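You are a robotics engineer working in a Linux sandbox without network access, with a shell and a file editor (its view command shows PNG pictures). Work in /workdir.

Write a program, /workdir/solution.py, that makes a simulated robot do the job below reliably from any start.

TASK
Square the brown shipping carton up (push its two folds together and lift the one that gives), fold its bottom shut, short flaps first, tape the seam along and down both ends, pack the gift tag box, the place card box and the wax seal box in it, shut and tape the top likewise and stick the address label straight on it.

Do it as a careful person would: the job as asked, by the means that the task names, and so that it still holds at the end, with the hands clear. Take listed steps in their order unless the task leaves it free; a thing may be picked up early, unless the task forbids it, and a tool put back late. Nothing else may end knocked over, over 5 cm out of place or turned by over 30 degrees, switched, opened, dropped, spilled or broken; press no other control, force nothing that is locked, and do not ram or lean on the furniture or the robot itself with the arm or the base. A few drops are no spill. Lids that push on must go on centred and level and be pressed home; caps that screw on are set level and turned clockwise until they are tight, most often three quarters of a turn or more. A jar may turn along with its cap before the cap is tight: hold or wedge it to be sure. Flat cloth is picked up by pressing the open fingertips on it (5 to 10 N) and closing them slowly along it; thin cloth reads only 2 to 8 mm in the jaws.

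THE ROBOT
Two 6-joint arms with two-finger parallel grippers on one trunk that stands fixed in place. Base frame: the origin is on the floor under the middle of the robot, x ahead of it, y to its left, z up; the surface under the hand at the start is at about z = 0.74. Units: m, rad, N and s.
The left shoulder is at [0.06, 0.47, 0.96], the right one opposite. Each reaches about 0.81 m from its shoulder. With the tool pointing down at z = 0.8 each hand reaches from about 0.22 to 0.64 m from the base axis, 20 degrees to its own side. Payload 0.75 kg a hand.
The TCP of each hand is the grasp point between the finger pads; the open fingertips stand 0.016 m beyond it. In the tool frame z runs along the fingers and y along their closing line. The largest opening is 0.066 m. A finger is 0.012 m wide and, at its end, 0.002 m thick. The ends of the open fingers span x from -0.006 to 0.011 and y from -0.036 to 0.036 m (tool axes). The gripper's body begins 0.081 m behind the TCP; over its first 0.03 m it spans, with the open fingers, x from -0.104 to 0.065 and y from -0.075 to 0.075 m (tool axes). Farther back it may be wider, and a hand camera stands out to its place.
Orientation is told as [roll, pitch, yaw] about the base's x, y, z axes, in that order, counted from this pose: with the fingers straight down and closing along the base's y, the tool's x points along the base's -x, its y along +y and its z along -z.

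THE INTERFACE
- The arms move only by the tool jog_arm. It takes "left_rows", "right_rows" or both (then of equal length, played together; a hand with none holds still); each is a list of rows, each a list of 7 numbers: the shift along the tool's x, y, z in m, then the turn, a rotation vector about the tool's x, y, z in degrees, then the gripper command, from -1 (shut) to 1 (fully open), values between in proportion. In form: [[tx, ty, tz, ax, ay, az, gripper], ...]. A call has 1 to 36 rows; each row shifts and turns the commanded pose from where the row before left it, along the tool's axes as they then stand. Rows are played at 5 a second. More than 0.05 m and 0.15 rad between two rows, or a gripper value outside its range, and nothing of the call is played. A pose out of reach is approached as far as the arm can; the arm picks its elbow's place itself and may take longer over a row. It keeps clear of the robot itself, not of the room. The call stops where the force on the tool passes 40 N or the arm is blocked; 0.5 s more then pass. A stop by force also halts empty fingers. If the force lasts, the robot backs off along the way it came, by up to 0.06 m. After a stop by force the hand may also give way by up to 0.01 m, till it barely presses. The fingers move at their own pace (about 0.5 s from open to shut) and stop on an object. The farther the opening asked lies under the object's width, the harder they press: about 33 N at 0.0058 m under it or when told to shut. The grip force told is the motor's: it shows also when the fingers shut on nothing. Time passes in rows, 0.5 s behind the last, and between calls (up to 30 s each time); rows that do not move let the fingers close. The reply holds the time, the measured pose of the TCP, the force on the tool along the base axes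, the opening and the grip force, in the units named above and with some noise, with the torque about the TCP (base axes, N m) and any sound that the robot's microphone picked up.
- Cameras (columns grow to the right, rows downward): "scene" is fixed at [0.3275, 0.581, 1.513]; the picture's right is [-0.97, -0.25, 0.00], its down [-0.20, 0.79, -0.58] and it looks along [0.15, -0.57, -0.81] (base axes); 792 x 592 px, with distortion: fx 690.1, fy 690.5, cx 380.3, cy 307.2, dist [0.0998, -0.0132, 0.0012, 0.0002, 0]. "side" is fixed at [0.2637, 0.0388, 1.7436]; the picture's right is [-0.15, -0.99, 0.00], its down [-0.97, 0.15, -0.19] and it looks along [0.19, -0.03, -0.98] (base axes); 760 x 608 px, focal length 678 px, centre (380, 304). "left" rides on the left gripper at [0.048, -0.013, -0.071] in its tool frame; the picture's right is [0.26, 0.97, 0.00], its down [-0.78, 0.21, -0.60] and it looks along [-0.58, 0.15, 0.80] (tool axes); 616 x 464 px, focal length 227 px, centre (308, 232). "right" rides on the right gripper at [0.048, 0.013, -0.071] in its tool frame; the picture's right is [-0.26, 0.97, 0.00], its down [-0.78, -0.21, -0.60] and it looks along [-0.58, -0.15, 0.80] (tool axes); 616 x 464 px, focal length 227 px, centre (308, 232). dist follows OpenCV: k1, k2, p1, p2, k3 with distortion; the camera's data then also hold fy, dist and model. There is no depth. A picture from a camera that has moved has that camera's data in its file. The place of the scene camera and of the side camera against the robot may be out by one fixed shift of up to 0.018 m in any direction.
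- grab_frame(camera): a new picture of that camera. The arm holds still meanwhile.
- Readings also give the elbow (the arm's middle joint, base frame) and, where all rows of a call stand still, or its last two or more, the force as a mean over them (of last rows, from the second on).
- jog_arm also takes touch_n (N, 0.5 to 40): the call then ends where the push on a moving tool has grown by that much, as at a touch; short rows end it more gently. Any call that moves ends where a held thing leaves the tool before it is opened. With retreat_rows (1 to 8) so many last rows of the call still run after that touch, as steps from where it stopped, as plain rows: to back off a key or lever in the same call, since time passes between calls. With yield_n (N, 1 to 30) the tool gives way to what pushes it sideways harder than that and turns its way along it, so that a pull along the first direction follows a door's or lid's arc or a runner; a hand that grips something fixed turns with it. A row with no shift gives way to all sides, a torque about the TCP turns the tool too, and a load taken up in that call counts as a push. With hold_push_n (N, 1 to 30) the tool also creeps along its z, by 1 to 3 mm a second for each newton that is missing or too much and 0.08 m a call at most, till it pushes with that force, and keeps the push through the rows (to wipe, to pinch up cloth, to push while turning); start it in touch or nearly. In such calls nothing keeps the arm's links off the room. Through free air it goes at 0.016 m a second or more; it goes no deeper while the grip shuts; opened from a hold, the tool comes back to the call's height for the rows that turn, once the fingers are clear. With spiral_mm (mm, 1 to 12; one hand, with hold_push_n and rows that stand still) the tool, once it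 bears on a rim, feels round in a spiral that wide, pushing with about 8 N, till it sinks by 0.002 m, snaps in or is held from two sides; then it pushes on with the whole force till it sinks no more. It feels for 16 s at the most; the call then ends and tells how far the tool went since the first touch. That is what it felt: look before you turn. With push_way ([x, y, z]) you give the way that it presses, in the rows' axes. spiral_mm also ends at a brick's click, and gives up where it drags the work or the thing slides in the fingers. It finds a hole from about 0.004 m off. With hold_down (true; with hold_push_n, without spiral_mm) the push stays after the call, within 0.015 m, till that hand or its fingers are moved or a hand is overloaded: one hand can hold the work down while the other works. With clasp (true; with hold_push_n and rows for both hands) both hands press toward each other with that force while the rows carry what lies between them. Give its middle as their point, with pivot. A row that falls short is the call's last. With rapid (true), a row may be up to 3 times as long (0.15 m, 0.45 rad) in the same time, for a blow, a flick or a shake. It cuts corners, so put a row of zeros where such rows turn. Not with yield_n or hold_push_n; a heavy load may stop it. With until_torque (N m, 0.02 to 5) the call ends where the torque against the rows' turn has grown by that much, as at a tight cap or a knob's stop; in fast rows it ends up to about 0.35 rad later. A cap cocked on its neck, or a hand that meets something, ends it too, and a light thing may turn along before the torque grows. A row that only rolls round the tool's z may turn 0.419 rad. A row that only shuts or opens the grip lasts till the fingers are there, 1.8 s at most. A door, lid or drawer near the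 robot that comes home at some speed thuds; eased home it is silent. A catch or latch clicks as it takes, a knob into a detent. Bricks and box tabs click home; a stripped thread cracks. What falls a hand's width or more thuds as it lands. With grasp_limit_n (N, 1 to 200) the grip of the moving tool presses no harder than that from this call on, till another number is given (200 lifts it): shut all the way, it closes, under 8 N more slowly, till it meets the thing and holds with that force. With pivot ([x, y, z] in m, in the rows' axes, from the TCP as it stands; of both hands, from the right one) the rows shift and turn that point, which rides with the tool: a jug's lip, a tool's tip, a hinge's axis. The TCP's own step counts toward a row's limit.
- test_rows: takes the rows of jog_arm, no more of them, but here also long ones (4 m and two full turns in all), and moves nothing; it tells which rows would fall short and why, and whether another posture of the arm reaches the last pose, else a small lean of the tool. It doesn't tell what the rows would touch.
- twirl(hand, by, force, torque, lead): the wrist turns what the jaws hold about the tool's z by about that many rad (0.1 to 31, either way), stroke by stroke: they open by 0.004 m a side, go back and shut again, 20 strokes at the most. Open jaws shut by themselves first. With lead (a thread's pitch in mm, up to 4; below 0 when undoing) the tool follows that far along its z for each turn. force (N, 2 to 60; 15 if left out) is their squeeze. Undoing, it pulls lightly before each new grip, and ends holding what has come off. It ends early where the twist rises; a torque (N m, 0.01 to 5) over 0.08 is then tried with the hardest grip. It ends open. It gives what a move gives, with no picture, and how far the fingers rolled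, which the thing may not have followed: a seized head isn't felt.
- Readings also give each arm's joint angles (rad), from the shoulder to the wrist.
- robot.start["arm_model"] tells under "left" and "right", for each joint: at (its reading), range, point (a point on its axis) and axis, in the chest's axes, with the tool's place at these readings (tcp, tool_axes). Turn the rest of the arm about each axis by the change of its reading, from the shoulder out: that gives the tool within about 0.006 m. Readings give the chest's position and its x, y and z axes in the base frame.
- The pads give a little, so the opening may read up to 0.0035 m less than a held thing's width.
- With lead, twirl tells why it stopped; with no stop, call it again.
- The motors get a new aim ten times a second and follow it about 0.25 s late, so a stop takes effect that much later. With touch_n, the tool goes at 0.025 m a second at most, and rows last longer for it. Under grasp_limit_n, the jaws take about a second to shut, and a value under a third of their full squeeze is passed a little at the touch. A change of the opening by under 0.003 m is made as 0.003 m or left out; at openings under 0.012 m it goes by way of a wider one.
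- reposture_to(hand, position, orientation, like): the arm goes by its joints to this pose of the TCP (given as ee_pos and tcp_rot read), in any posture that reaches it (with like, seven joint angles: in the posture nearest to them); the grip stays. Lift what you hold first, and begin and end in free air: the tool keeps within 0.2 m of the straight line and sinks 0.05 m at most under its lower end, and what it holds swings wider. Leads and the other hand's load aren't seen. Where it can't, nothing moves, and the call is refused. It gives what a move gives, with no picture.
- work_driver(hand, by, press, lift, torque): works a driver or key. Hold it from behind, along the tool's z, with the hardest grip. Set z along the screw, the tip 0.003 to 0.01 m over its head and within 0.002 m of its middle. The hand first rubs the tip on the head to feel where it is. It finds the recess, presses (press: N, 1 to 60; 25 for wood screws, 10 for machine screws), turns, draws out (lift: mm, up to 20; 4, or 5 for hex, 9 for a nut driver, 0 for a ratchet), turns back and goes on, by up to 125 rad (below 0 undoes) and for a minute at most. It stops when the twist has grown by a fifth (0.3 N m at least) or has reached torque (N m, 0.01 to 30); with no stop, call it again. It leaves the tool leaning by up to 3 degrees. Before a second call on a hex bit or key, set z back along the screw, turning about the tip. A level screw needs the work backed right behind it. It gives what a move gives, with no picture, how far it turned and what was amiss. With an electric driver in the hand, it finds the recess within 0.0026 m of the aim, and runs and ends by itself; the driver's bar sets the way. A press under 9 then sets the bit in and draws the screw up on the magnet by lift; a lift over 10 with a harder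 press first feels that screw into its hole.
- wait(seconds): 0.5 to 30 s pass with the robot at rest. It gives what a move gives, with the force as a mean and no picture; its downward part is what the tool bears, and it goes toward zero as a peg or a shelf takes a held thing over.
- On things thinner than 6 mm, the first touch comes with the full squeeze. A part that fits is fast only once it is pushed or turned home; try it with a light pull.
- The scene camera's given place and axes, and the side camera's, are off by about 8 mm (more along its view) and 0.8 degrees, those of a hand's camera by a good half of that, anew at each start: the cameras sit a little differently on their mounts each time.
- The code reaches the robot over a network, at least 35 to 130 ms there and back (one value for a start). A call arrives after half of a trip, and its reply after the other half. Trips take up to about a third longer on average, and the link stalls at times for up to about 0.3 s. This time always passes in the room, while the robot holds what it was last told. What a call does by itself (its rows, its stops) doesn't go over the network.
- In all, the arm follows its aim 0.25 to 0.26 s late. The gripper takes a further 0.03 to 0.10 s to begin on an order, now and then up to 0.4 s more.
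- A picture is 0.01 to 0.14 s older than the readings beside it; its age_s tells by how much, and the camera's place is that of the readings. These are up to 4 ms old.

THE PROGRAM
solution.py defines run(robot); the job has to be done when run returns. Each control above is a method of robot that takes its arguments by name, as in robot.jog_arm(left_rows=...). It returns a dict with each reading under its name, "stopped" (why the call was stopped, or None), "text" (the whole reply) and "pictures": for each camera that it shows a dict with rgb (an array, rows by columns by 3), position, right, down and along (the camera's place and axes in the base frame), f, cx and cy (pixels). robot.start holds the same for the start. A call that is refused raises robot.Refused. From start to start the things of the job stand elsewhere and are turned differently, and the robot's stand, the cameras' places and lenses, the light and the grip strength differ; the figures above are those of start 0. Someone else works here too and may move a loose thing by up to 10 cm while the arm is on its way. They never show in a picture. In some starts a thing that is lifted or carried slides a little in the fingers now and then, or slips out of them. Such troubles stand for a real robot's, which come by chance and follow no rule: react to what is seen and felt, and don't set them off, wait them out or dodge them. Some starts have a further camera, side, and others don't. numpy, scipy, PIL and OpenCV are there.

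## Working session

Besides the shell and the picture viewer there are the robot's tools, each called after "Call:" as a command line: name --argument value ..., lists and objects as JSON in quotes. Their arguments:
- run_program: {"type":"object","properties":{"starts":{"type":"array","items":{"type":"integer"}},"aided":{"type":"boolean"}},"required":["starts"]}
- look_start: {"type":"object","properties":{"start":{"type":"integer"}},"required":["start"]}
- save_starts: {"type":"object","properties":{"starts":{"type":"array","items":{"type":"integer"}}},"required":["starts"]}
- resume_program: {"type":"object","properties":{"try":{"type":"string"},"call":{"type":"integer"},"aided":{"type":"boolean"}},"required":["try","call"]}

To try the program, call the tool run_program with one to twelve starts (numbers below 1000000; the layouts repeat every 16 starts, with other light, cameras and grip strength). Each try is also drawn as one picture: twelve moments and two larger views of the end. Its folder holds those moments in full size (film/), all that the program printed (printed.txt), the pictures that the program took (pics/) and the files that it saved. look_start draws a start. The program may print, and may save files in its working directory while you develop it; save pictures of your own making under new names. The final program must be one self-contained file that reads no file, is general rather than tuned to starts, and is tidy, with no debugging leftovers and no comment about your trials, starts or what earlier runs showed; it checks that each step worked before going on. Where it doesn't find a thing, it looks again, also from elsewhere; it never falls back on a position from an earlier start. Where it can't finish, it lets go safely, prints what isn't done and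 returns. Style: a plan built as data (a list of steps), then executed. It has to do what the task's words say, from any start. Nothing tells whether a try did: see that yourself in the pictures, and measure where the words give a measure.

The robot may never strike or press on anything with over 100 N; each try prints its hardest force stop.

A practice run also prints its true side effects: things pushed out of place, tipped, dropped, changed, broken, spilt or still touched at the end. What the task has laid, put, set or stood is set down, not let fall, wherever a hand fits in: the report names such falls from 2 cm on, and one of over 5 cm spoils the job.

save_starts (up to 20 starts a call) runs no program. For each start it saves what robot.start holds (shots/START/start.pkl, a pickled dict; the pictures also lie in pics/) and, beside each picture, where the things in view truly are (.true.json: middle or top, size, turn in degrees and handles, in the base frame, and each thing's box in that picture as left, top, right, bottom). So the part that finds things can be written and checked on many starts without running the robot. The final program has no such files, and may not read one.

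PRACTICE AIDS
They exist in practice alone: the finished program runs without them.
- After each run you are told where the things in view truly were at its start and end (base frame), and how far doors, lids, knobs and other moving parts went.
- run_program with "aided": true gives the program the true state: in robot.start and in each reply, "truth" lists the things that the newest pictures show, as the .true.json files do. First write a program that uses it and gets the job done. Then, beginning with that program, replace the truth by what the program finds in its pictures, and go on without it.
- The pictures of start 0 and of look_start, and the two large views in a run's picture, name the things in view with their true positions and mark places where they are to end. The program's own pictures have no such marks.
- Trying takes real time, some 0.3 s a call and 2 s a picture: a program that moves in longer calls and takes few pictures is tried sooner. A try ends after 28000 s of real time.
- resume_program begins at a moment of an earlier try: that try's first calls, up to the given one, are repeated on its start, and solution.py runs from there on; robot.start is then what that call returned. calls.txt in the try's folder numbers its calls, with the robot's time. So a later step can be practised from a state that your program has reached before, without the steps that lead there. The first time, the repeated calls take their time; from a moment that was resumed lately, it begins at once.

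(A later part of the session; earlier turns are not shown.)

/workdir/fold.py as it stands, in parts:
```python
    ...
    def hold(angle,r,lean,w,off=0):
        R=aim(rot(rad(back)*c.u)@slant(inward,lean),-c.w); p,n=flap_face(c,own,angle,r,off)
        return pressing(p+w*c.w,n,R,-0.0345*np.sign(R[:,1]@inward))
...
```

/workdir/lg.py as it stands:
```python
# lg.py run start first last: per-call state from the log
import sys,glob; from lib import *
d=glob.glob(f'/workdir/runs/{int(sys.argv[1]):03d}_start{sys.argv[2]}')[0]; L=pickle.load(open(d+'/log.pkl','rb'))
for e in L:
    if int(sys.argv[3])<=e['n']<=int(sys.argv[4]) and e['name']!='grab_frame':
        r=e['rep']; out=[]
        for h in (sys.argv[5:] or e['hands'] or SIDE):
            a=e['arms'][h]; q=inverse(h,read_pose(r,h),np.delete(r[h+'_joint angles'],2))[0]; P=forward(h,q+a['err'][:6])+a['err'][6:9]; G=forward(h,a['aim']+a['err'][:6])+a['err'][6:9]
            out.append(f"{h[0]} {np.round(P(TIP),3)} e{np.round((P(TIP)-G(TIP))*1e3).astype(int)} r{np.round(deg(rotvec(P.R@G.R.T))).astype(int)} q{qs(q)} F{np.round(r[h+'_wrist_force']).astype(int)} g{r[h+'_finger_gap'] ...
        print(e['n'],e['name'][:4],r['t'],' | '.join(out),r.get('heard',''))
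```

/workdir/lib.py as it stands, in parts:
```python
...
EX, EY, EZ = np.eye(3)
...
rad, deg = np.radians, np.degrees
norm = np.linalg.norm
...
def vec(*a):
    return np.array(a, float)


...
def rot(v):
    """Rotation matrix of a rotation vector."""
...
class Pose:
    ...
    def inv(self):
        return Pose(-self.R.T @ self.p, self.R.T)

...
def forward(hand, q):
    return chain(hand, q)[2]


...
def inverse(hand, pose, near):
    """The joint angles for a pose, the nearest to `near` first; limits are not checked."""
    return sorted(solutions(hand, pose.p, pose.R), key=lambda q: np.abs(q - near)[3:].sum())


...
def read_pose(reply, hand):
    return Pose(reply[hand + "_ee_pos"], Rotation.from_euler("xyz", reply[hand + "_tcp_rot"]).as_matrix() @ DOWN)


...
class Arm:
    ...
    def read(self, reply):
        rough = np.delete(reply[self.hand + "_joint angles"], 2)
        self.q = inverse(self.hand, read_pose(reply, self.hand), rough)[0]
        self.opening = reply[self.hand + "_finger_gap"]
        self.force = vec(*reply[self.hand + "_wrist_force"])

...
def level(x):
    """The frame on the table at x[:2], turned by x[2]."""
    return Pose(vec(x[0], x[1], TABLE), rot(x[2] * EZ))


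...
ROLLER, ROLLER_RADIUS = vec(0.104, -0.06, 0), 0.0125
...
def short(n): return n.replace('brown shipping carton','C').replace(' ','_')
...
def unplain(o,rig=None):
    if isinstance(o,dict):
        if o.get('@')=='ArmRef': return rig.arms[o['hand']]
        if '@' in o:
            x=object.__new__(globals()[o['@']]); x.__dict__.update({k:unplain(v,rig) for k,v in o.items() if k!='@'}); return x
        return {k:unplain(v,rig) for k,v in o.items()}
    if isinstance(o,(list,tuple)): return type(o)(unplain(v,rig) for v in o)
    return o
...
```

```bash
cd /workdir; for d in runs/086_start*; do echo "== $d"; grep -h "TROUBLE\|STOP\|tape_shares\|--- end\|Error\|check_hold .-0.0[678]\|  label" $d/out.txt | cut -c1-130; done
```

```text
== runs/086_start100
[174] TROUBLE the tape gun is not where it was @approach:1160<take:1665<tape_seam:2056
[193] TROUBLE the tape gun is not where it was @approach:1160<take:1665<tape_seam:2056
[212] TROUBLE the tape gun is not where it was @approach:1160<take:1665<tape_seam:2056
== runs/086_start101
[172]   check_hold [-0.0781 -0.0269 -0.0009] [0.2 2.2 1.1] gap 0.0219 s=0.60
[209]   check_hold [-0.0798 -0.0282 -0.0014] [-1.6  4.2 10.2] gap 0.0239 s=0.64
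[222]   tape_shares [1.   1.   0.47] tails [60, 20]
[222] TROUBLE the tape does not run along the seam and down both ends @tape_seam:2063
[245]   check_hold [-0.0805 -0.0263 -0.0019] [0.2 2.3 1. ] gap 0.0219 s=0.71
[282]   check_hold [-0.0821 -0.0281 -0.0028] [-1.9  4.7 10.8] gap 0.0243 s=0.62
[295]   tape_shares [1. 1. 1.] tails [60, 40]
[477] TROUBLE the tape gun is not where it was @approach:1160<take:1665<tape_seam:2056
[498]   check_hold [-0.0798 -0.0269 -0.0011] [0.  2.2 0.9] gap 0.0219 s=0.60
[506] TROUBLE the carton is not where it was @approach:1160<run_tape:2014<tape_seam:2057
[513]   check_hold [-0.0804 -0.0284 -0.0015] [-0.2  3.1  0.6] gap 0.0219 s=0.61
[520] TROUBLE the work is out of reach @begin:1145<approach:1153<fold_long_flaps:1870<tape_seam:2053
== runs/086_start102
[156]   check_hold [-0.0805 -0.0277  0.0027] [-0.   1.   0.7] gap 0.0216 s=0.47
[196]   check_hold [-0.0852 -0.0285  0.002 ] [-0.4  1.2  1. ] gap 0.0216 s=0.45
[209]   tape_shares [1. 1. 0.] tails [60, 0]
[209] TROUBLE the tape does not run along the seam and down both ends @tape_seam:2063
[232]   check_hold [-0.0825 -0.0295 -0.0007] [-0.2  1.3  1.2] gap 0.0216 s=0.44
[270]   check_hold [-0.0863 -0.0286  0.0001] [-0.4  5.5  0.9] gap 0.0216 s=0.46
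[283]   tape_shares [1. 1. 0.] tails [60, 0]
[283] TROUBLE the tape does not run along the seam and down both ends @tape_seam:2063
[306]   check_hold [-0.0858 -0.029  -0.0022] [-0.2  0.7  2.2] gap 0.0216 s=0.55
[344]   check_hold [-0.0855 -0.0283 -0.0008] [-0.8  5.   2.2] gap 0.0218 s=0.47
[357]   tape_shares [1. 1. 0.] tails [60, 0]
[357] TROUBLE the tape does not run along the seam and down both ends @tape_seam:2063
== runs/086_start103
[156]   check_hold [-0.0816 -0.0269  0.0001] [0.6 3.9 1.9] gap 0.0219 s=0.46
[193]   check_hold [-0.0841 -0.0284 -0.0005] [-1.4  5.9 11.4] gap 0.0244 s=0.48
[206]   tape_shares [0.91 1.   0.  ] tails [60, 0]
[206] TROUBLE the tape does not run along the seam and down both ends @tape_seam:2063
[229]   check_hold [-0.0809 -0.0271  0.001 ] [0.6 3.3 2.2] gap 0.0219 s=0.50
[266]   check_hold [-0.0846 -0.0285  0.0014] [-1.6  6.5 12.2] gap 0.0246 s=0.47
[279]   tape_shares [0.99 1.   0.01] tails [60, 0]
[279] TROUBLE the tape does not run along the seam and down both ends @tape_seam:2063
[302]   check_hold [-0.0786 -0.0271  0.0027] [0.6 2.1 2. ] gap 0.0219 s=0.45
[339]   check_hold [-0.082  -0.0287  0.0031] [-2.1  5.4 12.8] gap 0.0249 s=0.48
[354]   tape_shares [1.   1.   0.49] tails [60, 20]
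[354] TROUBLE the tape does not run along the seam and down both ends @tape_seam:2063
== runs/086_start104
[179] TROUBLE the tape gun is not where it was @approach:1160<take:1665<tape_seam:2056
[200]   check_hold [-0.0828 -0.0288 -0.001 ] [ 0.5 -1.2  2.5] gap 0.022 s=0.54
[237]   check_hold [-0.0842 -0.0296 -0.0007] [ 0.9 -0.8  6.3] gap 0.023 s=0.60
[250]   tape_shares [1. 1. 0.] tails [40, 0]
[250] TROUBLE the tape does not run along the seam and down both ends @tape_seam:2063
[273]   check_hold [-0.0836 -0.0294 -0.002 ] [ 0.5 -1.   2.8] gap 0.0221 s=0.66
[310]   check_hold [-0.0845 -0.0279 -0.0013] [-0.2  3.4  5.5] gap 0.023 s=0.57
[323]   tape_shares [1. 1. 0.] tails [40, 0]
[323] TROUBLE the tape does not run along the seam and down both ends @tape_seam:2063
== runs/086_start106
[167]   check_hold [-0.0792 -0.0271 -0.0028] [0.  1.8 1.1] gap 0.0218 s=0.71
[204]   check_hold [-0.0817 -0.0275 -0.0027] [-0.8  1.7  9. ] gap 0.0238 s=0.68
[217]   tape_shares [1. 1. 0.] tails [60, 0]
[217] TROUBLE the tape does not run along the seam and down both ends @tape_seam:2063
[240]   check_hold [-0.0778 -0.0272 -0.0014] [-0.1  0.9  1.1] gap 0.0218 s=0.71
[277]   check_hold [-0.0806 -0.028  -0.0018] [-0.6  0.   8.7] gap 0.0238 s=0.67
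[290]   tape_shares [1. 1. 1.] tails [60, 40]
[473]   check_hold [-0.0776 -0.0273 -0.0015] [0.1 0.6 2. ] gap 0.0218 s=0.71
[510]   check_hold [-0.0786 -0.0279 -0.0012] [-0.6  1.9  9.5] gap 0.0239 s=0.68
[523]   tape_shares [1. 1. 1.] tails [80, 60]
[563]   label [0. 0. 0.] 0.0 0.0
[563] TROUBLE the label does not lie straight on the top @stick_label:2150
[605]   label [0. 0. 0.] 0.0 0.0
[605] TROUBLE the label does not lie straight on the top @stick_label:2150
[647]   label [0. 0. 0.] 0.0 0.0
[647] TROUBLE the label does not lie straight on the top @stick_label:2150
== runs/086_start108
[156]   check_hold [-0.0796 -0.0273  0.0039] [ 0.1 -1.3  4.5] gap 0.0218 s=0.43
[194]   check_hold [-0.0819 -0.028   0.0016] [-0.2 -1.3  7.5] gap 0.023 s=0.53
[207]   tape_shares [0.42 1.   1.  ] tails [60, 40]
[207] TROUBLE the tape does not run along the seam and down both ends @tape_seam:2063
[230]   check_hold [-0.0735 -0.0271 -0.0027] [ 0.5 -0.1  1.9] gap 0.0218 s=0.59
[268]   check_hold [-0.0749 -0.0272  0.0003] [-0.9  2.2  6.8] gap 0.0228 s=0.57
[281]   tape_shares [0.43 1.   1.  ] tails [60, 60]
[281] TROUBLE the tape does not run along the seam and down both ends @tape_seam:2063
[304]   check_hold [-0.074  -0.0271  0.001 ] [ 0.4 -1.1  2.2] gap 0.0218 s=0.55
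[340]   check_hold [-0.0788 -0.0279  0.0009] [-1.4  1.   9.2] gap 0.0233 s=0.54
[353]   tape_shares [0.43 1.   1.  ] tails [60, 60]
[353] TROUBLE the tape does not run along the seam and down both ends @tape_seam:2063
== runs/086_start109
[58] TROUBLE the carton is still flat @lift_fold:1517
[207] TROUBLE the tape gun is not where it was @approach:1160<take:1665<tape_seam:2056
[228]   check_hold [-0.0799 -0.0286  0.0011] [ 0.2 -4.5  3.3] gap 0.022 s=0.42
[265]   check_hold [-0.0885 -0.0284  0.0016] [-1.4 -2.5  9. ] gap 0.0239 s=0.47
[278]   tape_shares [1. 1. 0.] tails [60, 0]
[278] TROUBLE the tape does not run along the seam and down both ends @tape_seam:2063
[295] TROUBLE the tape gun is not where it was @approach:1160<take:1665<tape_seam:2056
== runs/086_start96
[156]   check_hold [-0.0854 -0.025   0.0006] [-0.3 -0.9  0.4] gap 0.0218 s=0.47
[194]   check_hold [-0.0876 -0.0247  0.0006] [-0.3 -0.8  0.9] gap 0.0218 s=0.49
[207]   tape_shares [1. 0. 0.] tails [0, 0]
[207] TROUBLE the tape does not run along the seam and down both ends @tape_seam:2063
[230]   check_hold [-0.089  -0.0243  0.0064] [-0.2 -3.   0.5] gap 0.0216 s=0.50
[280]   tape_shares [1. 0. 1.] tails [0, 60]
[280] TROUBLE the tape does not run along the seam and down both ends @tape_seam:2063
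[355]   tape_shares [1. 0. 1.] tails [0, 60]
[355] TROUBLE the tape does not run along the seam and down both ends @tape_seam:2063
== runs/086_start97
[182]   check_hold [-0.0852 -0.0278 -0.0012] [-0.3  1.4  0.8] gap 0.0219 s=0.50
[220]   check_hold [-0.0869 -0.0281 -0.0011] [-0.5  2.2  4.9] gap 0.0223 s=0.55
[235]   tape_shares [0.88 1.   0.99] tails [40, 40]
[434] TROUBLE the tape gun is not where it was @approach:1160<take:1665<tape_seam:2056
[455]   check_hold [-0.0844 -0.0276 -0.0024] [-0.3  2.8  0.5] gap 0.0219 s=0.52
[493]   check_hold [-0.0838 -0.0279 -0.0013] [-1.3 10.9  4. ] gap 0.0223 s=0.54
[506]   tape_shares [0.91 1.   0.  ] tails [60, 20]
[506] TROUBLE the tape does not run along the seam and down both ends @tape_seam:2063
[516] TROUBLE the work is out of reach @begin:1145<approach:1153<take:1665<tape_seam:2056
== runs/086_start98
[178]   check_hold [-0.0763 -0.0272  0.0003] [0.2 0.9 1.7] gap 0.0218 s=0.68
[215]   check_hold [-0.0788 -0.0272  0.0004] [-1.2  2.9  8.1] gap 0.0232 s=0.68
[230]   tape_shares [1. 1. 1.] tails [60, 60]
[402]   check_hold [-0.076  -0.0278 -0.0018] [ 1.1 -0.5  3.5] gap 0.0221 s=0.71
[437]   check_hold [-0.0774 -0.0277 -0.0021] [-0.6  2.2  8.4] gap 0.0233 s=0.73
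[450]   tape_shares [1. 1. 1.] tails [80, 80]
[487]   label [0. 3. 0.] 0.3 0.86
--- end [call 487 t=833.0]
== runs/086_start99
[160] TROUBLE the tape gun is not where it was @approach:1160<take:1665<tape_seam:2056
[175] TROUBLE the tape gun is not where it was @approach:1160<take:1665<tape_seam:2056
[190] TROUBLE the tape gun is not where it was @approach:1160<take:1665<tape_seam:2056
```

```bash
cd /workdir && cat gn.py | head -30; python3 gn.py 86 102 160 185; python3 gn.py 86 103 160 183;  python3 gn.py 86 104 204 227
```

```text
# gn.py run start a b: true roller place against the true carton
import sys,glob; from lib import *
run,st,a,b=map(int,sys.argv[1:5])
d=glob.glob(f'/workdir/runs/{run:03d}_start{st}')[0]; L=pickle.load(open(d+'/log.pkl','rb')); C=None
for e in L:
    T={short(t['name']):t for t in e['rep'].get('truth',[])}
    C=T.get('C',C); g=T.get('red_tape_gun')
    if a<=e['n']<=b and g and e['name']=='jog_arm' and 'left' in e['hands']:
        c=restore(None,(run,e['n'],st)) if 0 else None
        S=e['state']; hold=unplain(S['arms']['left']['hold']); K=unplain(S['rig']['things'])['carton']; r=e['rep']; A=e['arms']['left']
        q=inverse('left',read_pose(r,'left'),np.delete(r['left_joint angles'],2))[0]; P=(forward('left',q+A['err'][:6])+A['err'][6:9])@hold.inv()
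        R=rot(rad(C['yaw'])*EZ); u,w=R[:,0],R[:,1]; off=vec(*C['centre'])*(1,1,0); mid=min((off+k*0.077*w for k in (1,-1)),key=lambda m:norm(m[:2]-K.x[:2]))+K.top[2]*EZ
        an=lambda v: deg(np.arctan2(v[2],-v@u)); h=vec(*g['handles'][0])-g['centre']; dl=an(h)-an(P.R@vec(-0.0934,-0.0173,0))
        roller=vec(*g['centre'])+P.R@rot(-rad(dl)*EZ)@vec(0.1375,-0.0505,0)
        print(e['n'],'lean',round(an(-P.R[:,0])),'+',round(dl,1),'roller read',np.round(K.level.R.T@(P(ROLLER)-K.top)*1e3).astype(int),'true',np.round(R.T@(roller-mid)*1e3).astype(int),'axis',np.round(deg(R.T@P.R[:,2]))[::2],'C',C['centre'][:2],C['yaw'],r.get('heard',''))
168 lean 51 + 1.0 roller read [136  -4  55] true [135  -6  53] axis [-2.  0.] C [0.302, 0.032] -79.0 
169 lean 51 + 0.7 roller read [134   0  58] true [134  -3  56] axis [-1.  0.] C [0.302, 0.032] -79.0 
170 lean 71 + 0.2 roller read [126  -2 -41] true [126  -4 -42] axis [-3. -0.] C [0.302, 0.032] -79.0 
171 lean 72 + -0.9 roller read [64 -2 17] true [69 -5 16] axis [0. 0.] C [0.302, 0.032] -79.0 rip, rip, rip, rip
172 lean 73 + -0.9 roller read [54 -2 17] true [58 -6 16] axis [-0.  0.] C [0.302, 0.032] -79.0 
174 lean 42 + -0.9 roller read [-101    4   14] true [-97   2  15] axis [ 2. -1.] C [0.303, 0.032] -79.0 rip, rip, rip
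175 lean 40 + -0.7 roller read [-102    3   14] true [-98   1  15] axis [ 2. -1.] C [0.303, 0.032] -79.0 
183 lean 26 + -0.1 roller read [-129    6    2] true [-128    5    1] axis [ 7. -0.] C [0.299, 0.033] -81.0 
184 lean 25 + 0.4 roller read [-126    0    5] true [-125   -2    3] axis [6. 0.] C [0.299, 0.033] -81.0 
185 lean 20 + -1.5 roller read [-107   18    4] true [-120   -6    8] axis [16.  4.] C [0.318, 0.025] -84.0 
168 lean 51 + 0.7 roller read [136  -2  52] true [135  -5  53] axis [-2.  1.] C [0.34, 0.022] -74.0 
169 lean 51 + 0.5 roller read [136   0  53] true [135  -3  53] axis [-2.  0.] C [0.34, 0.022] -74.0 
170 lean 70 + 0.7 roller read [130   1 -42] true [129  -2 -41] axis [-9. -2.] C [0.34, 0.022] -74.0 
171 lean 71 + -0.3 roller read [71  4 15] true [75  0 16] axis [-0. -1.] C [0.34, 0.022] -74.0 rip, rip, rip, rip
172 lean 74 + -0.3 roller read [54  3 15] true [58 -1 15] axis [-1. -1.] C [0.34, 0.022] -74.0 rip
174 lean 48 + 0.1 roller read [-97   3  14] true [-95  -1  14] axis [ 1. -1.] C [0.34, 0.022] -74.0 rip, rip, rip, rip
175 lean 40 + -0.3 roller read [-99   1  14] true [-95  -3  14] axis [ 1. -0.] C [0.34, 0.022] -74.0 
183 lean 26 + 1.4 roller read [-126    1   -5] true [-127   -3   -8] axis [2. 0.] C [0.34, 0.022] -74.0 
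212 lean 51 + 1.5 roller read [136  -6  54] true [128  -2  58] axis [-2.  1.] C [0.307, 0.011] -80.0 
213 lean 51 + 1.5 roller read [135   1  57] true [126   6  61] axis [-2.  0.] C [0.307, 0.011] -80.0 
214 lean 70 + 2.0 roller read [129  -3 -42] true [120   1 -35] axis [-7. -2.] C [0.307, 0.011] -80.0 
215 lean 70 + 1.3 roller read [77  1  9] true [74  5 16] axis [-1. -0.] C [0.304, 0.012] -79.0 rip, rip, rip, rip
216 lean 75 + 1.5 roller read [48  0  8] true [45  5 17] axis [-2. -0.] C [0.304, 0.012] -79.0 rip
218 lean 43 + 1.1 roller read [-102    2   11] true [-106    4   15] axis [ 1. -1.] C [0.307, 0.013] -79.0 rip, rip, rip
219 lean 40 + 1.0 roller read [-101   -1   12] true [-105    1   15] axis [ 1. -1.] C [0.307, 0.013] -79.0 
227 lean 26 + 1.4 roller read [-129   -1   -5] true [-136   -3   -6] axis [4. 0.] C [0.306, 0.013] -80.0 
```

```bash
cd /workdir && for x in "102 183 192" "103 183 190" "104 227 234" "106 194 201" "106 267 274" "98 205 212"; do echo "-- $x"; python3 gn.py 86 $x; done; python3 lg.py 86 102 183 191 left; python3 lg.py 86 103 183 189 left
```

```text
-- 102 183 192
183 lean 26 + -0.1 roller read [-129    6    2] true [-128    5    1] axis [ 7. -0.] C [0.299, 0.033] -81.0 
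184 lean 25 + 0.4 roller read [-126    0    5] true [-125   -2    3] axis [6. 0.] C [0.299, 0.033] -81.0 
185 lean 20 + -1.5 roller read [-107   18    4] true [-120   -6    8] axis [16.  4.] C [0.318, 0.025] -84.0 
186 lean 29 + -2.2 roller read [-107   14    5] true [-117   -8   10] axis [11. -0.] C [0.316, 0.024] -84.0 
187 lean 35 + -2.1 roller read [-107   18    6] true [-116   -7   10] axis [10. -1.] C [0.319, 0.025] -84.0 
188 lean 40 + -2.3 roller read [-106   20    7] true [-115   -7   11] axis [10. -1.] C [0.321, 0.025] -84.0 
189 lean 45 + -2.2 roller read [-106   21    8] true [-115   -7   11] axis [ 9. -2.] C [0.322, 0.025] -84.0 
190 lean 50 + -2.0 roller read [-105   20    9] true [-115   -7   12] axis [ 7. -3.] C [0.321, 0.025] -84.0 
191 lean 48 + -0.1 roller read [-139    1  -31] true [-135  -13  -31] axis [3. 2.] C [0.309, 0.038] -81.0 
192 lean 41 + -0.4 roller read [-128   -1  114] true [-122  -15  115] axis [ 5. -2.] C [0.309, 0.038] -81.0 snap
-- 103 183 190
183 lean 26 + 1.4 roller read [-126    1   -5] true [-127   -3   -8] axis [2. 0.] C [0.34, 0.022] -74.0 
184 lean 25 + 1.3 roller read [-126   -2    2] true [-126   -6   -2] axis [2. 1.] C [0.34, 0.022] -74.0 
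185 lean 27 + 10.7 roller read [-110  -10  -33] true [-131  -20  -59] axis [3. 1.] C [0.34, 0.022] -74.0 
186 lean 34 + 10.5 roller read [-110  -10  -27] true [-134  -18  -50] axis [-0. -0.] C [0.34, 0.022] -74.0 
187 lean 40 + 10.7 roller read [-111   -8  -30] true [-138  -16  -50] axis [-1.  0.] C [0.34, 0.022] -74.0 snap
188 lean 48 + 10.7 roller read [-139   -1  -32] true [-169   -9  -48] axis [1. 2.] C [0.34, 0.022] -74.0 
189 lean 41 + 10.2 roller read [-129    0  114] true [-153   -4   94] axis [ 2. -2.] C [0.34, 0.022] -74.0 
-- 104 227 234
227 lean 26 + 1.4 roller read [-129   -1   -5] true [-136   -3   -6] axis [4. 0.] C [0.306, 0.013] -80.0 
228 lean 25 + 0.8 roller read [-126    0    4] true [-131   -2    4] axis [4. 0.] C [0.306, 0.013] -80.0 
229 lean 26 + 6.1 roller read [-110   -5  -29] true [-125  -13  -41] axis [8. 2.] C [0.302, 0.015] -82.0 
230 lean 34 + 6.9 roller read [-111   -5  -25] true [-127  -13  -37] axis [ 4. -1.] C [0.304, 0.019] -82.0 
231 lean 39 + 6.6 roller read [-110   -6  -28] true [-126  -13  -36] axis [ 3. -0.] C [0.304, 0.019] -82.0 snap
232 lean 49 + 6.3 roller read [-142    3  -38] true [-158   -3  -41] axis [3. 1.] C [0.303, 0.019] -82.0 
233 lean 41 + 5.7 roller read [-129    1  113] true [-143   -1  108] axis [ 5. -2.] C [0.303, 0.019] -82.0 
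-- 106 194 201
194 lean 27 + 0.4 roller read [-128    1   -5] true [-124    1   -6] axis [ 0. -0.] C [0.301, 0.034] -69.0 
195 lean 24 + 0.8 roller read [-125    0    8] true [-124    1    4] axis [0. 0.] C [0.301, 0.032] -69.0 
196 lean 26 + 7.5 roller read [-113   -2  -29] true [-125   -3  -49] axis [1. 0.] C [0.301, 0.031] -69.0 
197 lean 33 + 8.9 roller read [-113   -4  -23] true [-125   -3  -43] axis [-1. -0.] C [0.3, 0.035] -68.0 
198 lean 40 + 8.6 roller read [-111   -4  -28] true [-124   -3  -45] axis [-1.  0.] C [0.3, 0.036] -68.0 snap
199 lean 47 + 9.1 roller read [-139    1  -30] true [-152    2  -45] axis [0. 1.] C [0.299, 0.039] -68.0 
200 lean 40 + 8.6 roller read [-128    2  117] true [-138    3   99] axis [ 0. -0.] C [0.299, 0.039] -68.0 
-- 106 267 274
267 lean 27 + 1.7 roller read [-129   -2   -7] true [-128    0  -12] axis [-1.  0.] C [0.299, 0.041] -67.0 
268 lean 24 + 1.1 roller read [-127    2    6] true [-125    3    2] axis [-1.  0.] C [0.299, 0.041] -67.0 
269 lean 26 + 8.2 roller read [-112   -6  -31] true [-124   -2  -52] axis [-1.  1.] C [0.298, 0.041] -67.0 rip
270 lean 34 + 8.1 roller read [-113   -4  -29] true [-123   -3  -47] axis [-1. -0.] C [0.298, 0.045] -67.0 
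271 lean 40 + 8.1 roller read [-112   -3  -28] true [-123   -2  -45] axis [-1.  0.] C [0.298, 0.046] -67.0 snap
272 lean 47 + 8.3 roller read [-138    0  -29] true [-149    1  -44] axis [-0.  1.] C [0.297, 0.048] -67.0 
273 lean 40 + 8.0 roller read [-127    4  119] true [-135    5  102] axis [ 0. -1.] C [0.297, 0.048] -67.0 
-- 98 205 212
205 lean 27 + 0.4 roller read [-129    1   -6] true [-125    4   -8] axis [ 2. -0.] C [0.352, 0.066] -68.0 
206 lean 24 + -0.0 roller read [-127   -1    5] true [-123    2    3] axis [2. 0.] C [0.352, 0.065] -68.0 
207 lean 27 + 5.5 roller read [-114   -5  -33] true [-123   -5  -48] axis [3. 1.] C [0.352, 0.064] -68.0 rip, rip
208 lean 34 + 6.9 roller read [-114   -5  -27] true [-125   -7  -43] axis [ 2. -1.] C [0.352, 0.069] -69.0 
209 lean 40 + 6.9 roller read [-114   -4  -31] true [-124   -4  -45] axis [ 0. -0.] C [0.351, 0.07] -68.0 snap
210 lean 47 + 6.8 roller read [-139    0  -29] true [-145   -2  -42] axis [1. 1.] C [0.351, 0.075] -68.0 
211 lean 40 + 7.2 roller read [-128    2  117] true [-134    1  102] axis [ 2. -2.] C [0.351, 0.075] -68.0 
183 jog_ 300.2 l [0.33  0.298 1.017] e[3 1 3] r[ 1 -1  0] q[  42  -40  160 -121   24   20] F[0 2 2] g21.6 
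184 jog_ 301.0 l [0.326 0.297 1.017] e[0 0 3] r[-1  0  0] q[  42  -41  161 -121   24   22] F[ 4 -3  0] g21.6 
185 jog_ 303.8 l [0.333 0.289 1.   ] e[ 8  6 16] r[-7 -1  4] q[  50  -32  161 -118   38   33] F[-7 25  9] g21.8 
186 jog_ 305.4 l [0.339 0.273 1.027] e[ 5  4 21] r[-6 -1  3] q[  49  -34  154 -105   30    6] F[-5 10  5] g21.8 
187 jog_ 306.6 l [0.348 0.262 1.041] e[ 8  7 23] r[-7 -1  4] q[ 49 -33 148 -90  29 -14] F[-9 21 11] g21.8 
188 jog_ 307.7 l [0.353 0.251 1.053] e[ 9  8 25] r[-6 -2  4] q[ 52 -31 142 -78  32 -29] F[-8 21 14] g21.8 
189 jog_ 308.8 l [0.358 0.237 1.064] e[10  8 29] r[-6 -3  4] q[ 53 -28 137 -69  36 -42] F[-6 19 15] g21.8 
190 jog_ 309.8 l [0.361 0.224 1.074] e[10  7 32] r[-5 -3  3] q[ 55 -26 132 -64  38 -52] F[-8 19 16] g21.8 
191 jog_ 311.0 l [0.348 0.26  1.03 ] e[1 0 3] r[-1  0  0] q[ 47 -32 143 -62  28 -53] F[ 5 -6 -3] g21.6 
183 jog_ 306.0 l [0.334 0.323 1.012] e[ 2 -2 -2] r[1 0 0] q[  44  -31  157 -116   34   25] F[1 0 1] g22.0 
184 jog_ 306.9 l [0.333 0.324 1.015] e[ 0 -1  1] r[0 0 0] q[  44  -32  157 -116   33   26] F[ 4 -8 -5] g22.0 
185 jog_ 309.3 l [0.329 0.304 0.985] e[-3 -8  0] r[ 1  0 -2] q[  51  -22  158 -115   43   31] F[-4 10 -4] g24.5 
186 jog_ 310.7 l [0.336 0.289 1.008] e[-4 -7  2] r[-1  0 -2] q[  51  -25  151 -102   37    9] F[ -1   0 -11] g24.6 
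187 jog_ 311.9 l [0.344 0.278 1.018] e[-3 -5 -1] r[-1  0 -1] q[ 52 -23 145 -89  36 -10] F[-4  8 -7] g24.6 snap
188 jog_ 313.3 l [0.351 0.288 1.031] e[ 0 -1  3] r[-1  0  0] q[ 50 -24 139 -69  38 -36] F[  2  -1 -11] g24.6 
189 jog_ 315.4 l [0.338 0.293 1.164] e[0 3 2] r[-1  0  0] q[ 53 -34 124 -53  49 -57] F[  3   0 -10] g24.4 
```

```bash
cd /workdir; for x in "41 1 400" ; do python3 gn.py 82 $x | tail -12; done
```

```text
  File "/workdir/gn.py", line 10, in <module>
    S=e['state']; hold=unplain(S['arms']['left']['hold']); K=unplain(S['rig']['things'])['carton']; r=e['rep']; A=e['arms']['left']
                                                             ~~~~~~~~~~~~~~~~~~~~~~~~~~~^^^^^^^^^^
KeyError: 'carton'
```

```bash
cd /workdir && cat > dn.py <<'E'
# dn.py runs...: each descent of the left wall
import sys,glob,re; from lib import *
def roller(e,C,g):
    S=e['state']; hold=unplain(S['arms']['left']['hold']); K=unplain(S['rig']['things'])['carton']; r=e['rep']; A=e['arms']['left']
    q=inverse('left',read_pose(r,'left'),np.delete(r['left_joint angles'],2))[0]; P=(forward('left',q+A['err'][:6])+A['err'][6:9])@hold.inv()
    R=rot(rad(C['yaw'])*EZ); u,w=R[:,0],R[:,1]; off=vec(*C['centre'])*(1,1,0); mid=min((off+k*0.077*w for k in (1,-1)),key=lambda m:norm(m[:2]-K.x[:2]))+K.top[2]*EZ
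    an=lambda v: deg(np.arctan2(v[2],-v@u)); h=vec(*g['handles'][0])-g['centre']; dl=an(h)-an(P.R@vec(-0.0934,-0.0173,0))
    ro=vec(*g['centre'])+P.R@rot(-rad(dl)*EZ)@vec(0.1375,-0.0505,0)
    return np.round(K.level.R.T@(P(ROLLER)-K.top)*1e3).astype(int),np.round(R.T@(ro-mid)*1e3).astype(int),round(an(-P.R[:,0])),round(dl),np.round(deg(R.T@P.R[:,2]))[0],K.stance[:3]
for run in sys.argv[1:]:
  for d in sorted(glob.glob(f'runs/{int(run):03d}_start*')):
    L=pickle.load(open(d+'/log.pkl','rb')); C=None; prev=None; T0=[(int(m[1]),m[2]) for m in re.finditer(r'\[(\d+)\]   tape_shares .* tails (.*)',open(d+'/out.txt').read())]
    for e in L:
        T={short(t['name']):t for t in e['rep'].get('truth',[])}; C=T.get('C',C); g=T.get('red_tape_gun')
        if e['name']=='jog_arm' and g and e['state']['arms']['left']['carried']=='tape gun':
            if len(e['hands'])==2 and abs(norm(e['arms']['right']['push'])-6)<0.1 and prev:
                a,b=roller(*prev),roller(e,C,g)
                print(d[5:].replace('_start','/'),e['n'],a[5],'pre',a[0],a[1],'post',b[0],b[1],'lean',b[2],'+',b[3],'ax',b[4],'dC',np.round((vec(*C['centre'])-prev[1]['centre'])[:2]*1e3).astype(int),'g',e['rep']['left_grip_force'],len(e['rep'].get('heard','').split()),next((t for n,t in T0 if n>e['n']),''))
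            if 'left' in e['hands']: prev=(e,C,g)
E
python3 dn.py 81 82 86
```

```text
081/17 221 upt pre [-128    1   -8] [-129    1   -7] post [-111   -8  -38] [-126  -12  -49] lean 27 + 6 ax 6.0 dC [ 0 -2] g 33.2 1 [60, 40]
081/20 223 upt pre [-128    0   -5] [-127   -2   -5] post [-116   -6  -40] [-127  -10  -51] lean 29 + 5 ax 5.0 dC [ 0 -2] g 33.2 2 [60, 60]
081/24 221 upt pre [-125    0   -4] [-126   -1   -2] post [-116    2  -34] [-124   -3  -41] lean 27 + 4 ax 1.0 dC [1 0] g 33.2 2 [60, 60]
081/25 307 upt pre [-125    4    1] [-127    2    2] post [-112    0  -34] [-125   -5  -45] lean 27 + 5 ax 6.0 dC [ 0 -1] g 32.5 2 [60, 60]
081/25 628 upr pre [-127    3   -4] [-126    2   -4] post [-112   -5  -38] [-125   -8  -51] lean 28 + 6 ax 3.0 dC [ 0 -1] g 33.0 4 [80, 80]
081/28 202 upt pre [-129    0   -6] [-127    3   -4] post [-114   -6  -37] [-123   -7  -51] lean 28 + 6 ax 3.0 dC [0 1] g 24.9 2 [60, 60]
081/28 453 upr pre [-127    2   -3] [-128    0   -4] post [-111   -5  -34] [-123  -11  -51] lean 27 + 7 ax 3.0 dC [0 0] g 25.6 3 [-1, 80]
081/28 530 upr pre [-128    2   -4] [-126    0   -3] post [-111   -6  -35] [-124   -9  -52] lean 28 + 7 ax 2.0 dC [0 0] g 24.7 2 [-1, 80]
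081/28 607 upr pre [-130    3   -5] [-127    2   -5] post [-109   -6  -35] [-125  -11  -55] lean 28 + 8 ax 5.0 dC [0 0] g 24.6 3 [-1, 80]
081/30 208 upt pre [-129    3   -4] [-129    0   -8] post [-114   -2  -35] [-126  -11  -51] lean 28 + 7 ax 6.0 dC [ 0 -1] g 29.4 1 [60, 40]
081/30 459 upr pre [-128    1   -4] [-131    2   -4] post [-113   -2  -35] [-127   -4  -44] lean 27 + 4 ax 1.0 dC [1 0] g 29.2 2 [-1, 80]
081/30 536 upr pre [-126   10   -1] [-129   11   -1] post [-109    1  -34] [-129   -1  -50] lean 27 + 7 ax 0.0 dC [1 0] g 28.8 4 [-1, 80]
081/30 613 upr pre [-123    8    3] [-125    8    5] post [-110   33   -2] [-126   26    2] lean 20 + -1 ax 8.0 dC [  5 -12] g 28.8 0 [-1, 80]
081/31 224 upt pre [-129   -1   -6] [-127    2   -7] post [-117   -5  -41] [-126   -5  -52] lean 29 + 4 ax 6.0 dC [ 0 -2] g 32.5 1 [60, 60]
081/31 476 upr pre [-127    4   -4] [-129    6   -5] post [-113   -2  -36] [-126    1  -49] lean 28 + 5 ax 2.0 dC [0 0] g 32.8 4 [-1, 80]
081/31 555 upr pre [-128    3   -6] [-127    6   -7] post [-114    0  -34] [-127    5  -47] lean 28 + 5 ax 1.0 dC [0 0] g 33.1 4 [-1, 80]
081/31 633 upr pre [-126    2   -4] [-126    5   -4] post [-108    0  -29] [-127    3  -42] lean 26 + 5 ax 2.0 dC [ 1 -7] g 32.9 2 [-1, 80]
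082/33 227 upt pre [-130   -3  -11] [-125   -2  -14] post [-111  -12  -40] [-122  -13  -69] lean 28 + 10 ax 4.0 dC [-2  4] g 24.5 2 [60, 20]
082/38 203 upt pre [-129    0   -5] [-129    3   -6] post [-113   -9  -35] [-123   -6  -52] lean 27 + 7 ax 3.0 dC [0 2] g 21.1 1 [60, 0]
082/38 281 upt pre [-128   -1   -1] [-130    1    0] post [-111   -7  -32] [-124   -7  -46] lean 27 + 5 ax 3.0 dC [-1  1] g 21.0 1 [60, 0]
082/38 359 upt pre [-127   -1   -6] [-133    1   -6] post [-111   -8  -34] [-124   -8  -46] lean 27 + 5 ax 3.0 dC [0 2] g 21.1 0 [60, 0]
082/40 224 upt pre [-129    1   -6] [-128   -3   -4] post [-116   -1  -36] [-127  -11  -41] lean 28 + 3 ax 8.0 dC [-3 -2] g 33.2 1 [60, 40]
082/40 495 upr pre [-129   -2   -8] [-130   -2   -7] post [-115   -4  -37] [-128   -6  -46] lean 27 + 4 ax 2.0 dC [ 1 -1] g 33.3 1 [80, 80]
082/40 576 upr pre [-128    3   -7] [-129    5   -5] post [-113    0  -35] [-128   -1  -45] lean 27 + 4 ax 2.0 dC [ 0 -3] g 33.3 2 [80, 50]
082/41 243 upt pre [-127    0   -9] [-124   -5   -5] post [-114   -4  -43] [-124  -10  -53] lean 28 + 4 ax 3.0 dC [0 0] g 33.1 2 [60, 60]
082/41 552 upr pre [-126    8   -4] [-125   10   -5] post [-107   -3  -37] [-125   -5  -52] lean 28 + 7 ax 5.0 dC [-1 -6] g 33.0 4 [80, 80]
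082/44 203 upt pre [-129    1   -5] [-129   -2   -9] post [-115   -4  -36] [-125   -8  -55] lean 27 + 7 ax 2.0 dC [-1  3] g 25.4 1 [60, 10]
082/44 281 upt pre [-123    0    3] [-120   -2    6] post [-94  -7  -3] [-75 -11  16] lean 21 + -7 ax 2.0 dC [0 9] g 25.2 1 [60, 30]
082/44 546 upr pre [-128   -2   -3] [-131    0   -8] post [-108  -11  -33] [-126   -8  -56] lean 27 + 9 ax 3.0 dC [0 0] g 25.0 1 [80, 80]
082/46 209 upt pre [-129   -1   -6] [-126   -4    1] post [-115   -5  -37] [-127  -12  -49] lean 27 + 5 ax 4.0 dC [0 0] g 24.9 1 [60, 40]
082/46 457 upr pre [-128    4   -3] [-126    1    4] post [-116   27   -7] [-121   19    6] lean 21 + -4 ax 8.0 dC [ 1 -6] g 25.1 0 [80, 20]
082/46 537 upr pre [-130   -3   -8] [-130   -6   -4] post [-111  -12  -36] [-127  -15  -51] lean 27 + 6 ax 1.0 dC [0 1] g 24.8 1 [80, 60]
082/46 614 upr pre [-132   -5  -10] [-132   -7   -4] post [-114  -11  -38] [-125  -15  -48] lean 27 + 5 ax 2.0 dC [-1  1] g 25.2 1 [80, 60]
082/47 225 upt pre [-126    2   -1] [-122    4    7] post [-91  -6  -2] [-76  -4  15] lean 20 + -6 ax 6.0 dC [-1  8] g 33.2 1 [40, 0]
082/47 305 upt pre [-128   -3   -8] [-128   -3   -4] post [-116   -8  -40] [-127  -10  -48] lean 28 + 3 ax 7.0 dC [ 0 -1] g 33.1 2 [60, 60]
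082/47 565 upr pre [-129    0   -5] [-127    4   -6] post [-113   -8  -37] [-128   -8  -54] lean 28 + 6 ax 1.0 dC [ 1 -1] g 32.8 4 [80, 80]
082/52 224 upt pre [-127    1   -2] [-130    0   -1] post [-115   -2  -35] [-123    0  -44] lean 28 + 4 ax 1.0 dC [0 1] g 32.7 2 [60, 40]
082/52 495 upr pre [-128   -3   -5] [-128    3   -7] post [-115   -8  -39] [-125   -3  -49] lean 28 + 4 ax 2.0 dC [ 0 -1] g 32.8 4 [80, 80]
086/101 201 upt pre [-126   -1    3] [-124    2    0] post [-111   -6  -31] [-124   -8  -54] lean 26 + 9 ax 4.0 dC [0 2] g 22.2 1 [60, 20]
086/101 274 upt pre [-125   -1    3] [-124   -1    0] post [-110   -5  -31] [-124   -8  -57] lean 26 + 10 ax 4.0 dC [-1  4] g 22.3 1 [60, 40]
086/102 185 upt pre [-126    0    5] [-125   -2    3] post [-107   18    4] [-120   -6    8] lean 20 + -1 ax 16.0 dC [19 -8] g 33.0 0 [60, 0]
086/102 259 upt pre [-125    2    7] [-121    3    8] post [-112   20    3] [-125    9    5] lean 20 + -1 ax 17.0 dC [ 10 -11] g 33.0 0 [60, 0]
086/102 333 upt pre [-126   -1    4] [-129   -1    6] post [-90  -6   1] [-82  -6  16] lean 20 + -5 ax 14.0 dC [5 4] g 32.9 1 [60, 0]
086/103 185 upt pre [-126   -2    2] [-126   -6   -2] post [-110  -10  -33] [-131  -20  -59] lean 27 + 11 ax 3.0 dC [0 0] g 20.5 0 [60, 0]
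086/103 258 upt pre [-126    0    4] [-125   -1   -2] post [-110  -10  -32] [-130  -16  -60] lean 26 + 11 ax 2.0 dC [0 0] g 20.2 0 [60, 0]
086/103 331 upt pre [-126   -1    4] [-124   -3    0] post [-109  -10  -31] [-130  -15  -61] lean 26 + 12 ax 2.0 dC [0 0] g 20.2 1 [60, 20]
086/104 229 upt pre [-126    0    4] [-131   -2    4] post [-110   -5  -29] [-125  -13  -41] lean 26 + 6 ax 8.0 dC [-4  2] g 24.3 0 [40, 0]
086/104 302 upt pre [-126    1    5] [-135   -7    5] post [-110   -7  -29] [-126  -21  -39] lean 26 + 5 ax 10.0 dC [1 1] g 23.9 0 [40, 0]
086/106 196 upt pre [-125    0    8] [-124    1    4] post [-113   -2  -29] [-125   -3  -49] lean 26 + 7 ax 1.0 dC [ 0 -1] g 21.8 0 [60, 0]
086/106 269 upt pre [-127    2    6] [-125    3    2] post [-112   -6  -31] [-124   -2  -52] lean 26 + 8 ax -1.0 dC [-1  0] g 21.9 1 [60, 40]
086/106 502 upr pre [-128    2    1] [-132    2   -4] post [-108   -7  -28] [-124   -9  -50] lean 26 + 9 ax 2.0 dC [0 0] g 22.0 1 [80, 60]
086/108 185 upt pre [-127    0    3] [-125   -3   -3] post [-114   -6  -33] [-124  -13  -50] lean 27 + 5 ax 4.0 dC [ 1 -1] g 33.0 1 [60, 40]
086/108 259 upt pre [-126   -2    2] [-124   -1   -2] post [-112   -7  -33] [-127  -11  -51] lean 27 + 6 ax 5.0 dC [ 1 -3] g 32.9 2 [60, 60]
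086/108 332 upt pre [-129    1   -1] [-126   -2   -8] post [-114   -6  -35] [-123  -13  -56] lean 28 + 6 ax 6.0 dC [1 0] g 33.2 1 [60, 60]
086/109 257 upt pre [-127    1    4] [-128    0   -4] post [-113   -4  -31] [-129   -6  -56] lean 26 + 9 ax 2.0 dC [0 0] g 20.9 0 [60, 0]
086/96 185 upt pre [-126   -1    5] [-131   -6    3] post [-114   -1  -33] [-125   -8  -41] lean 27 + 4 ax 2.0 dC [0 0] g 33.0 0 [0, 0]
086/96 258 upt pre [-126    1    6] [-135    0    6] post [-115   -2  -32] [-130   -4  -39] lean 27 + 3 ax 3.0 dC [0 0] g 32.9 2 [0, 60]
086/96 331 upt pre [-126    1    7] [-135   -2    8] post [-107   14   -1] [-112   10    5] lean 20 + -2 ax 7.0 dC [0 0] g 33.4 0 [0, 60]
086/97 211 upt pre [-127    1    2] [-126    1    4] post [-113   -6  -35] [-126  -11  -48] lean 27 + 5 ax 6.0 dC [ 1 -1] g 33.7 1 [40, 40]
086/97 484 upr pre [-128    2    2] [-132   -2    4] post [-109   -6  -32] [-124  -13  -35] lean 26 + 2 ax 3.0 dC [ 1 -4] g 32.9 0 [60, 20]
086/98 207 upt pre [-127   -1    5] [-123    2    3] post [-114   -5  -33] [-123   -5  -48] lean 27 + 6 ax 3.0 dC [ 0 -1] g 26.2 2 [60, 60]
086/98 429 upr pre [-127    0    4] [-125    6   -1] post [-111   -7  -32] [-125   -7  -50] lean 27 + 7 ax 3.0 dC [ 1 -7] g 25.7 4 [80, 80]
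```

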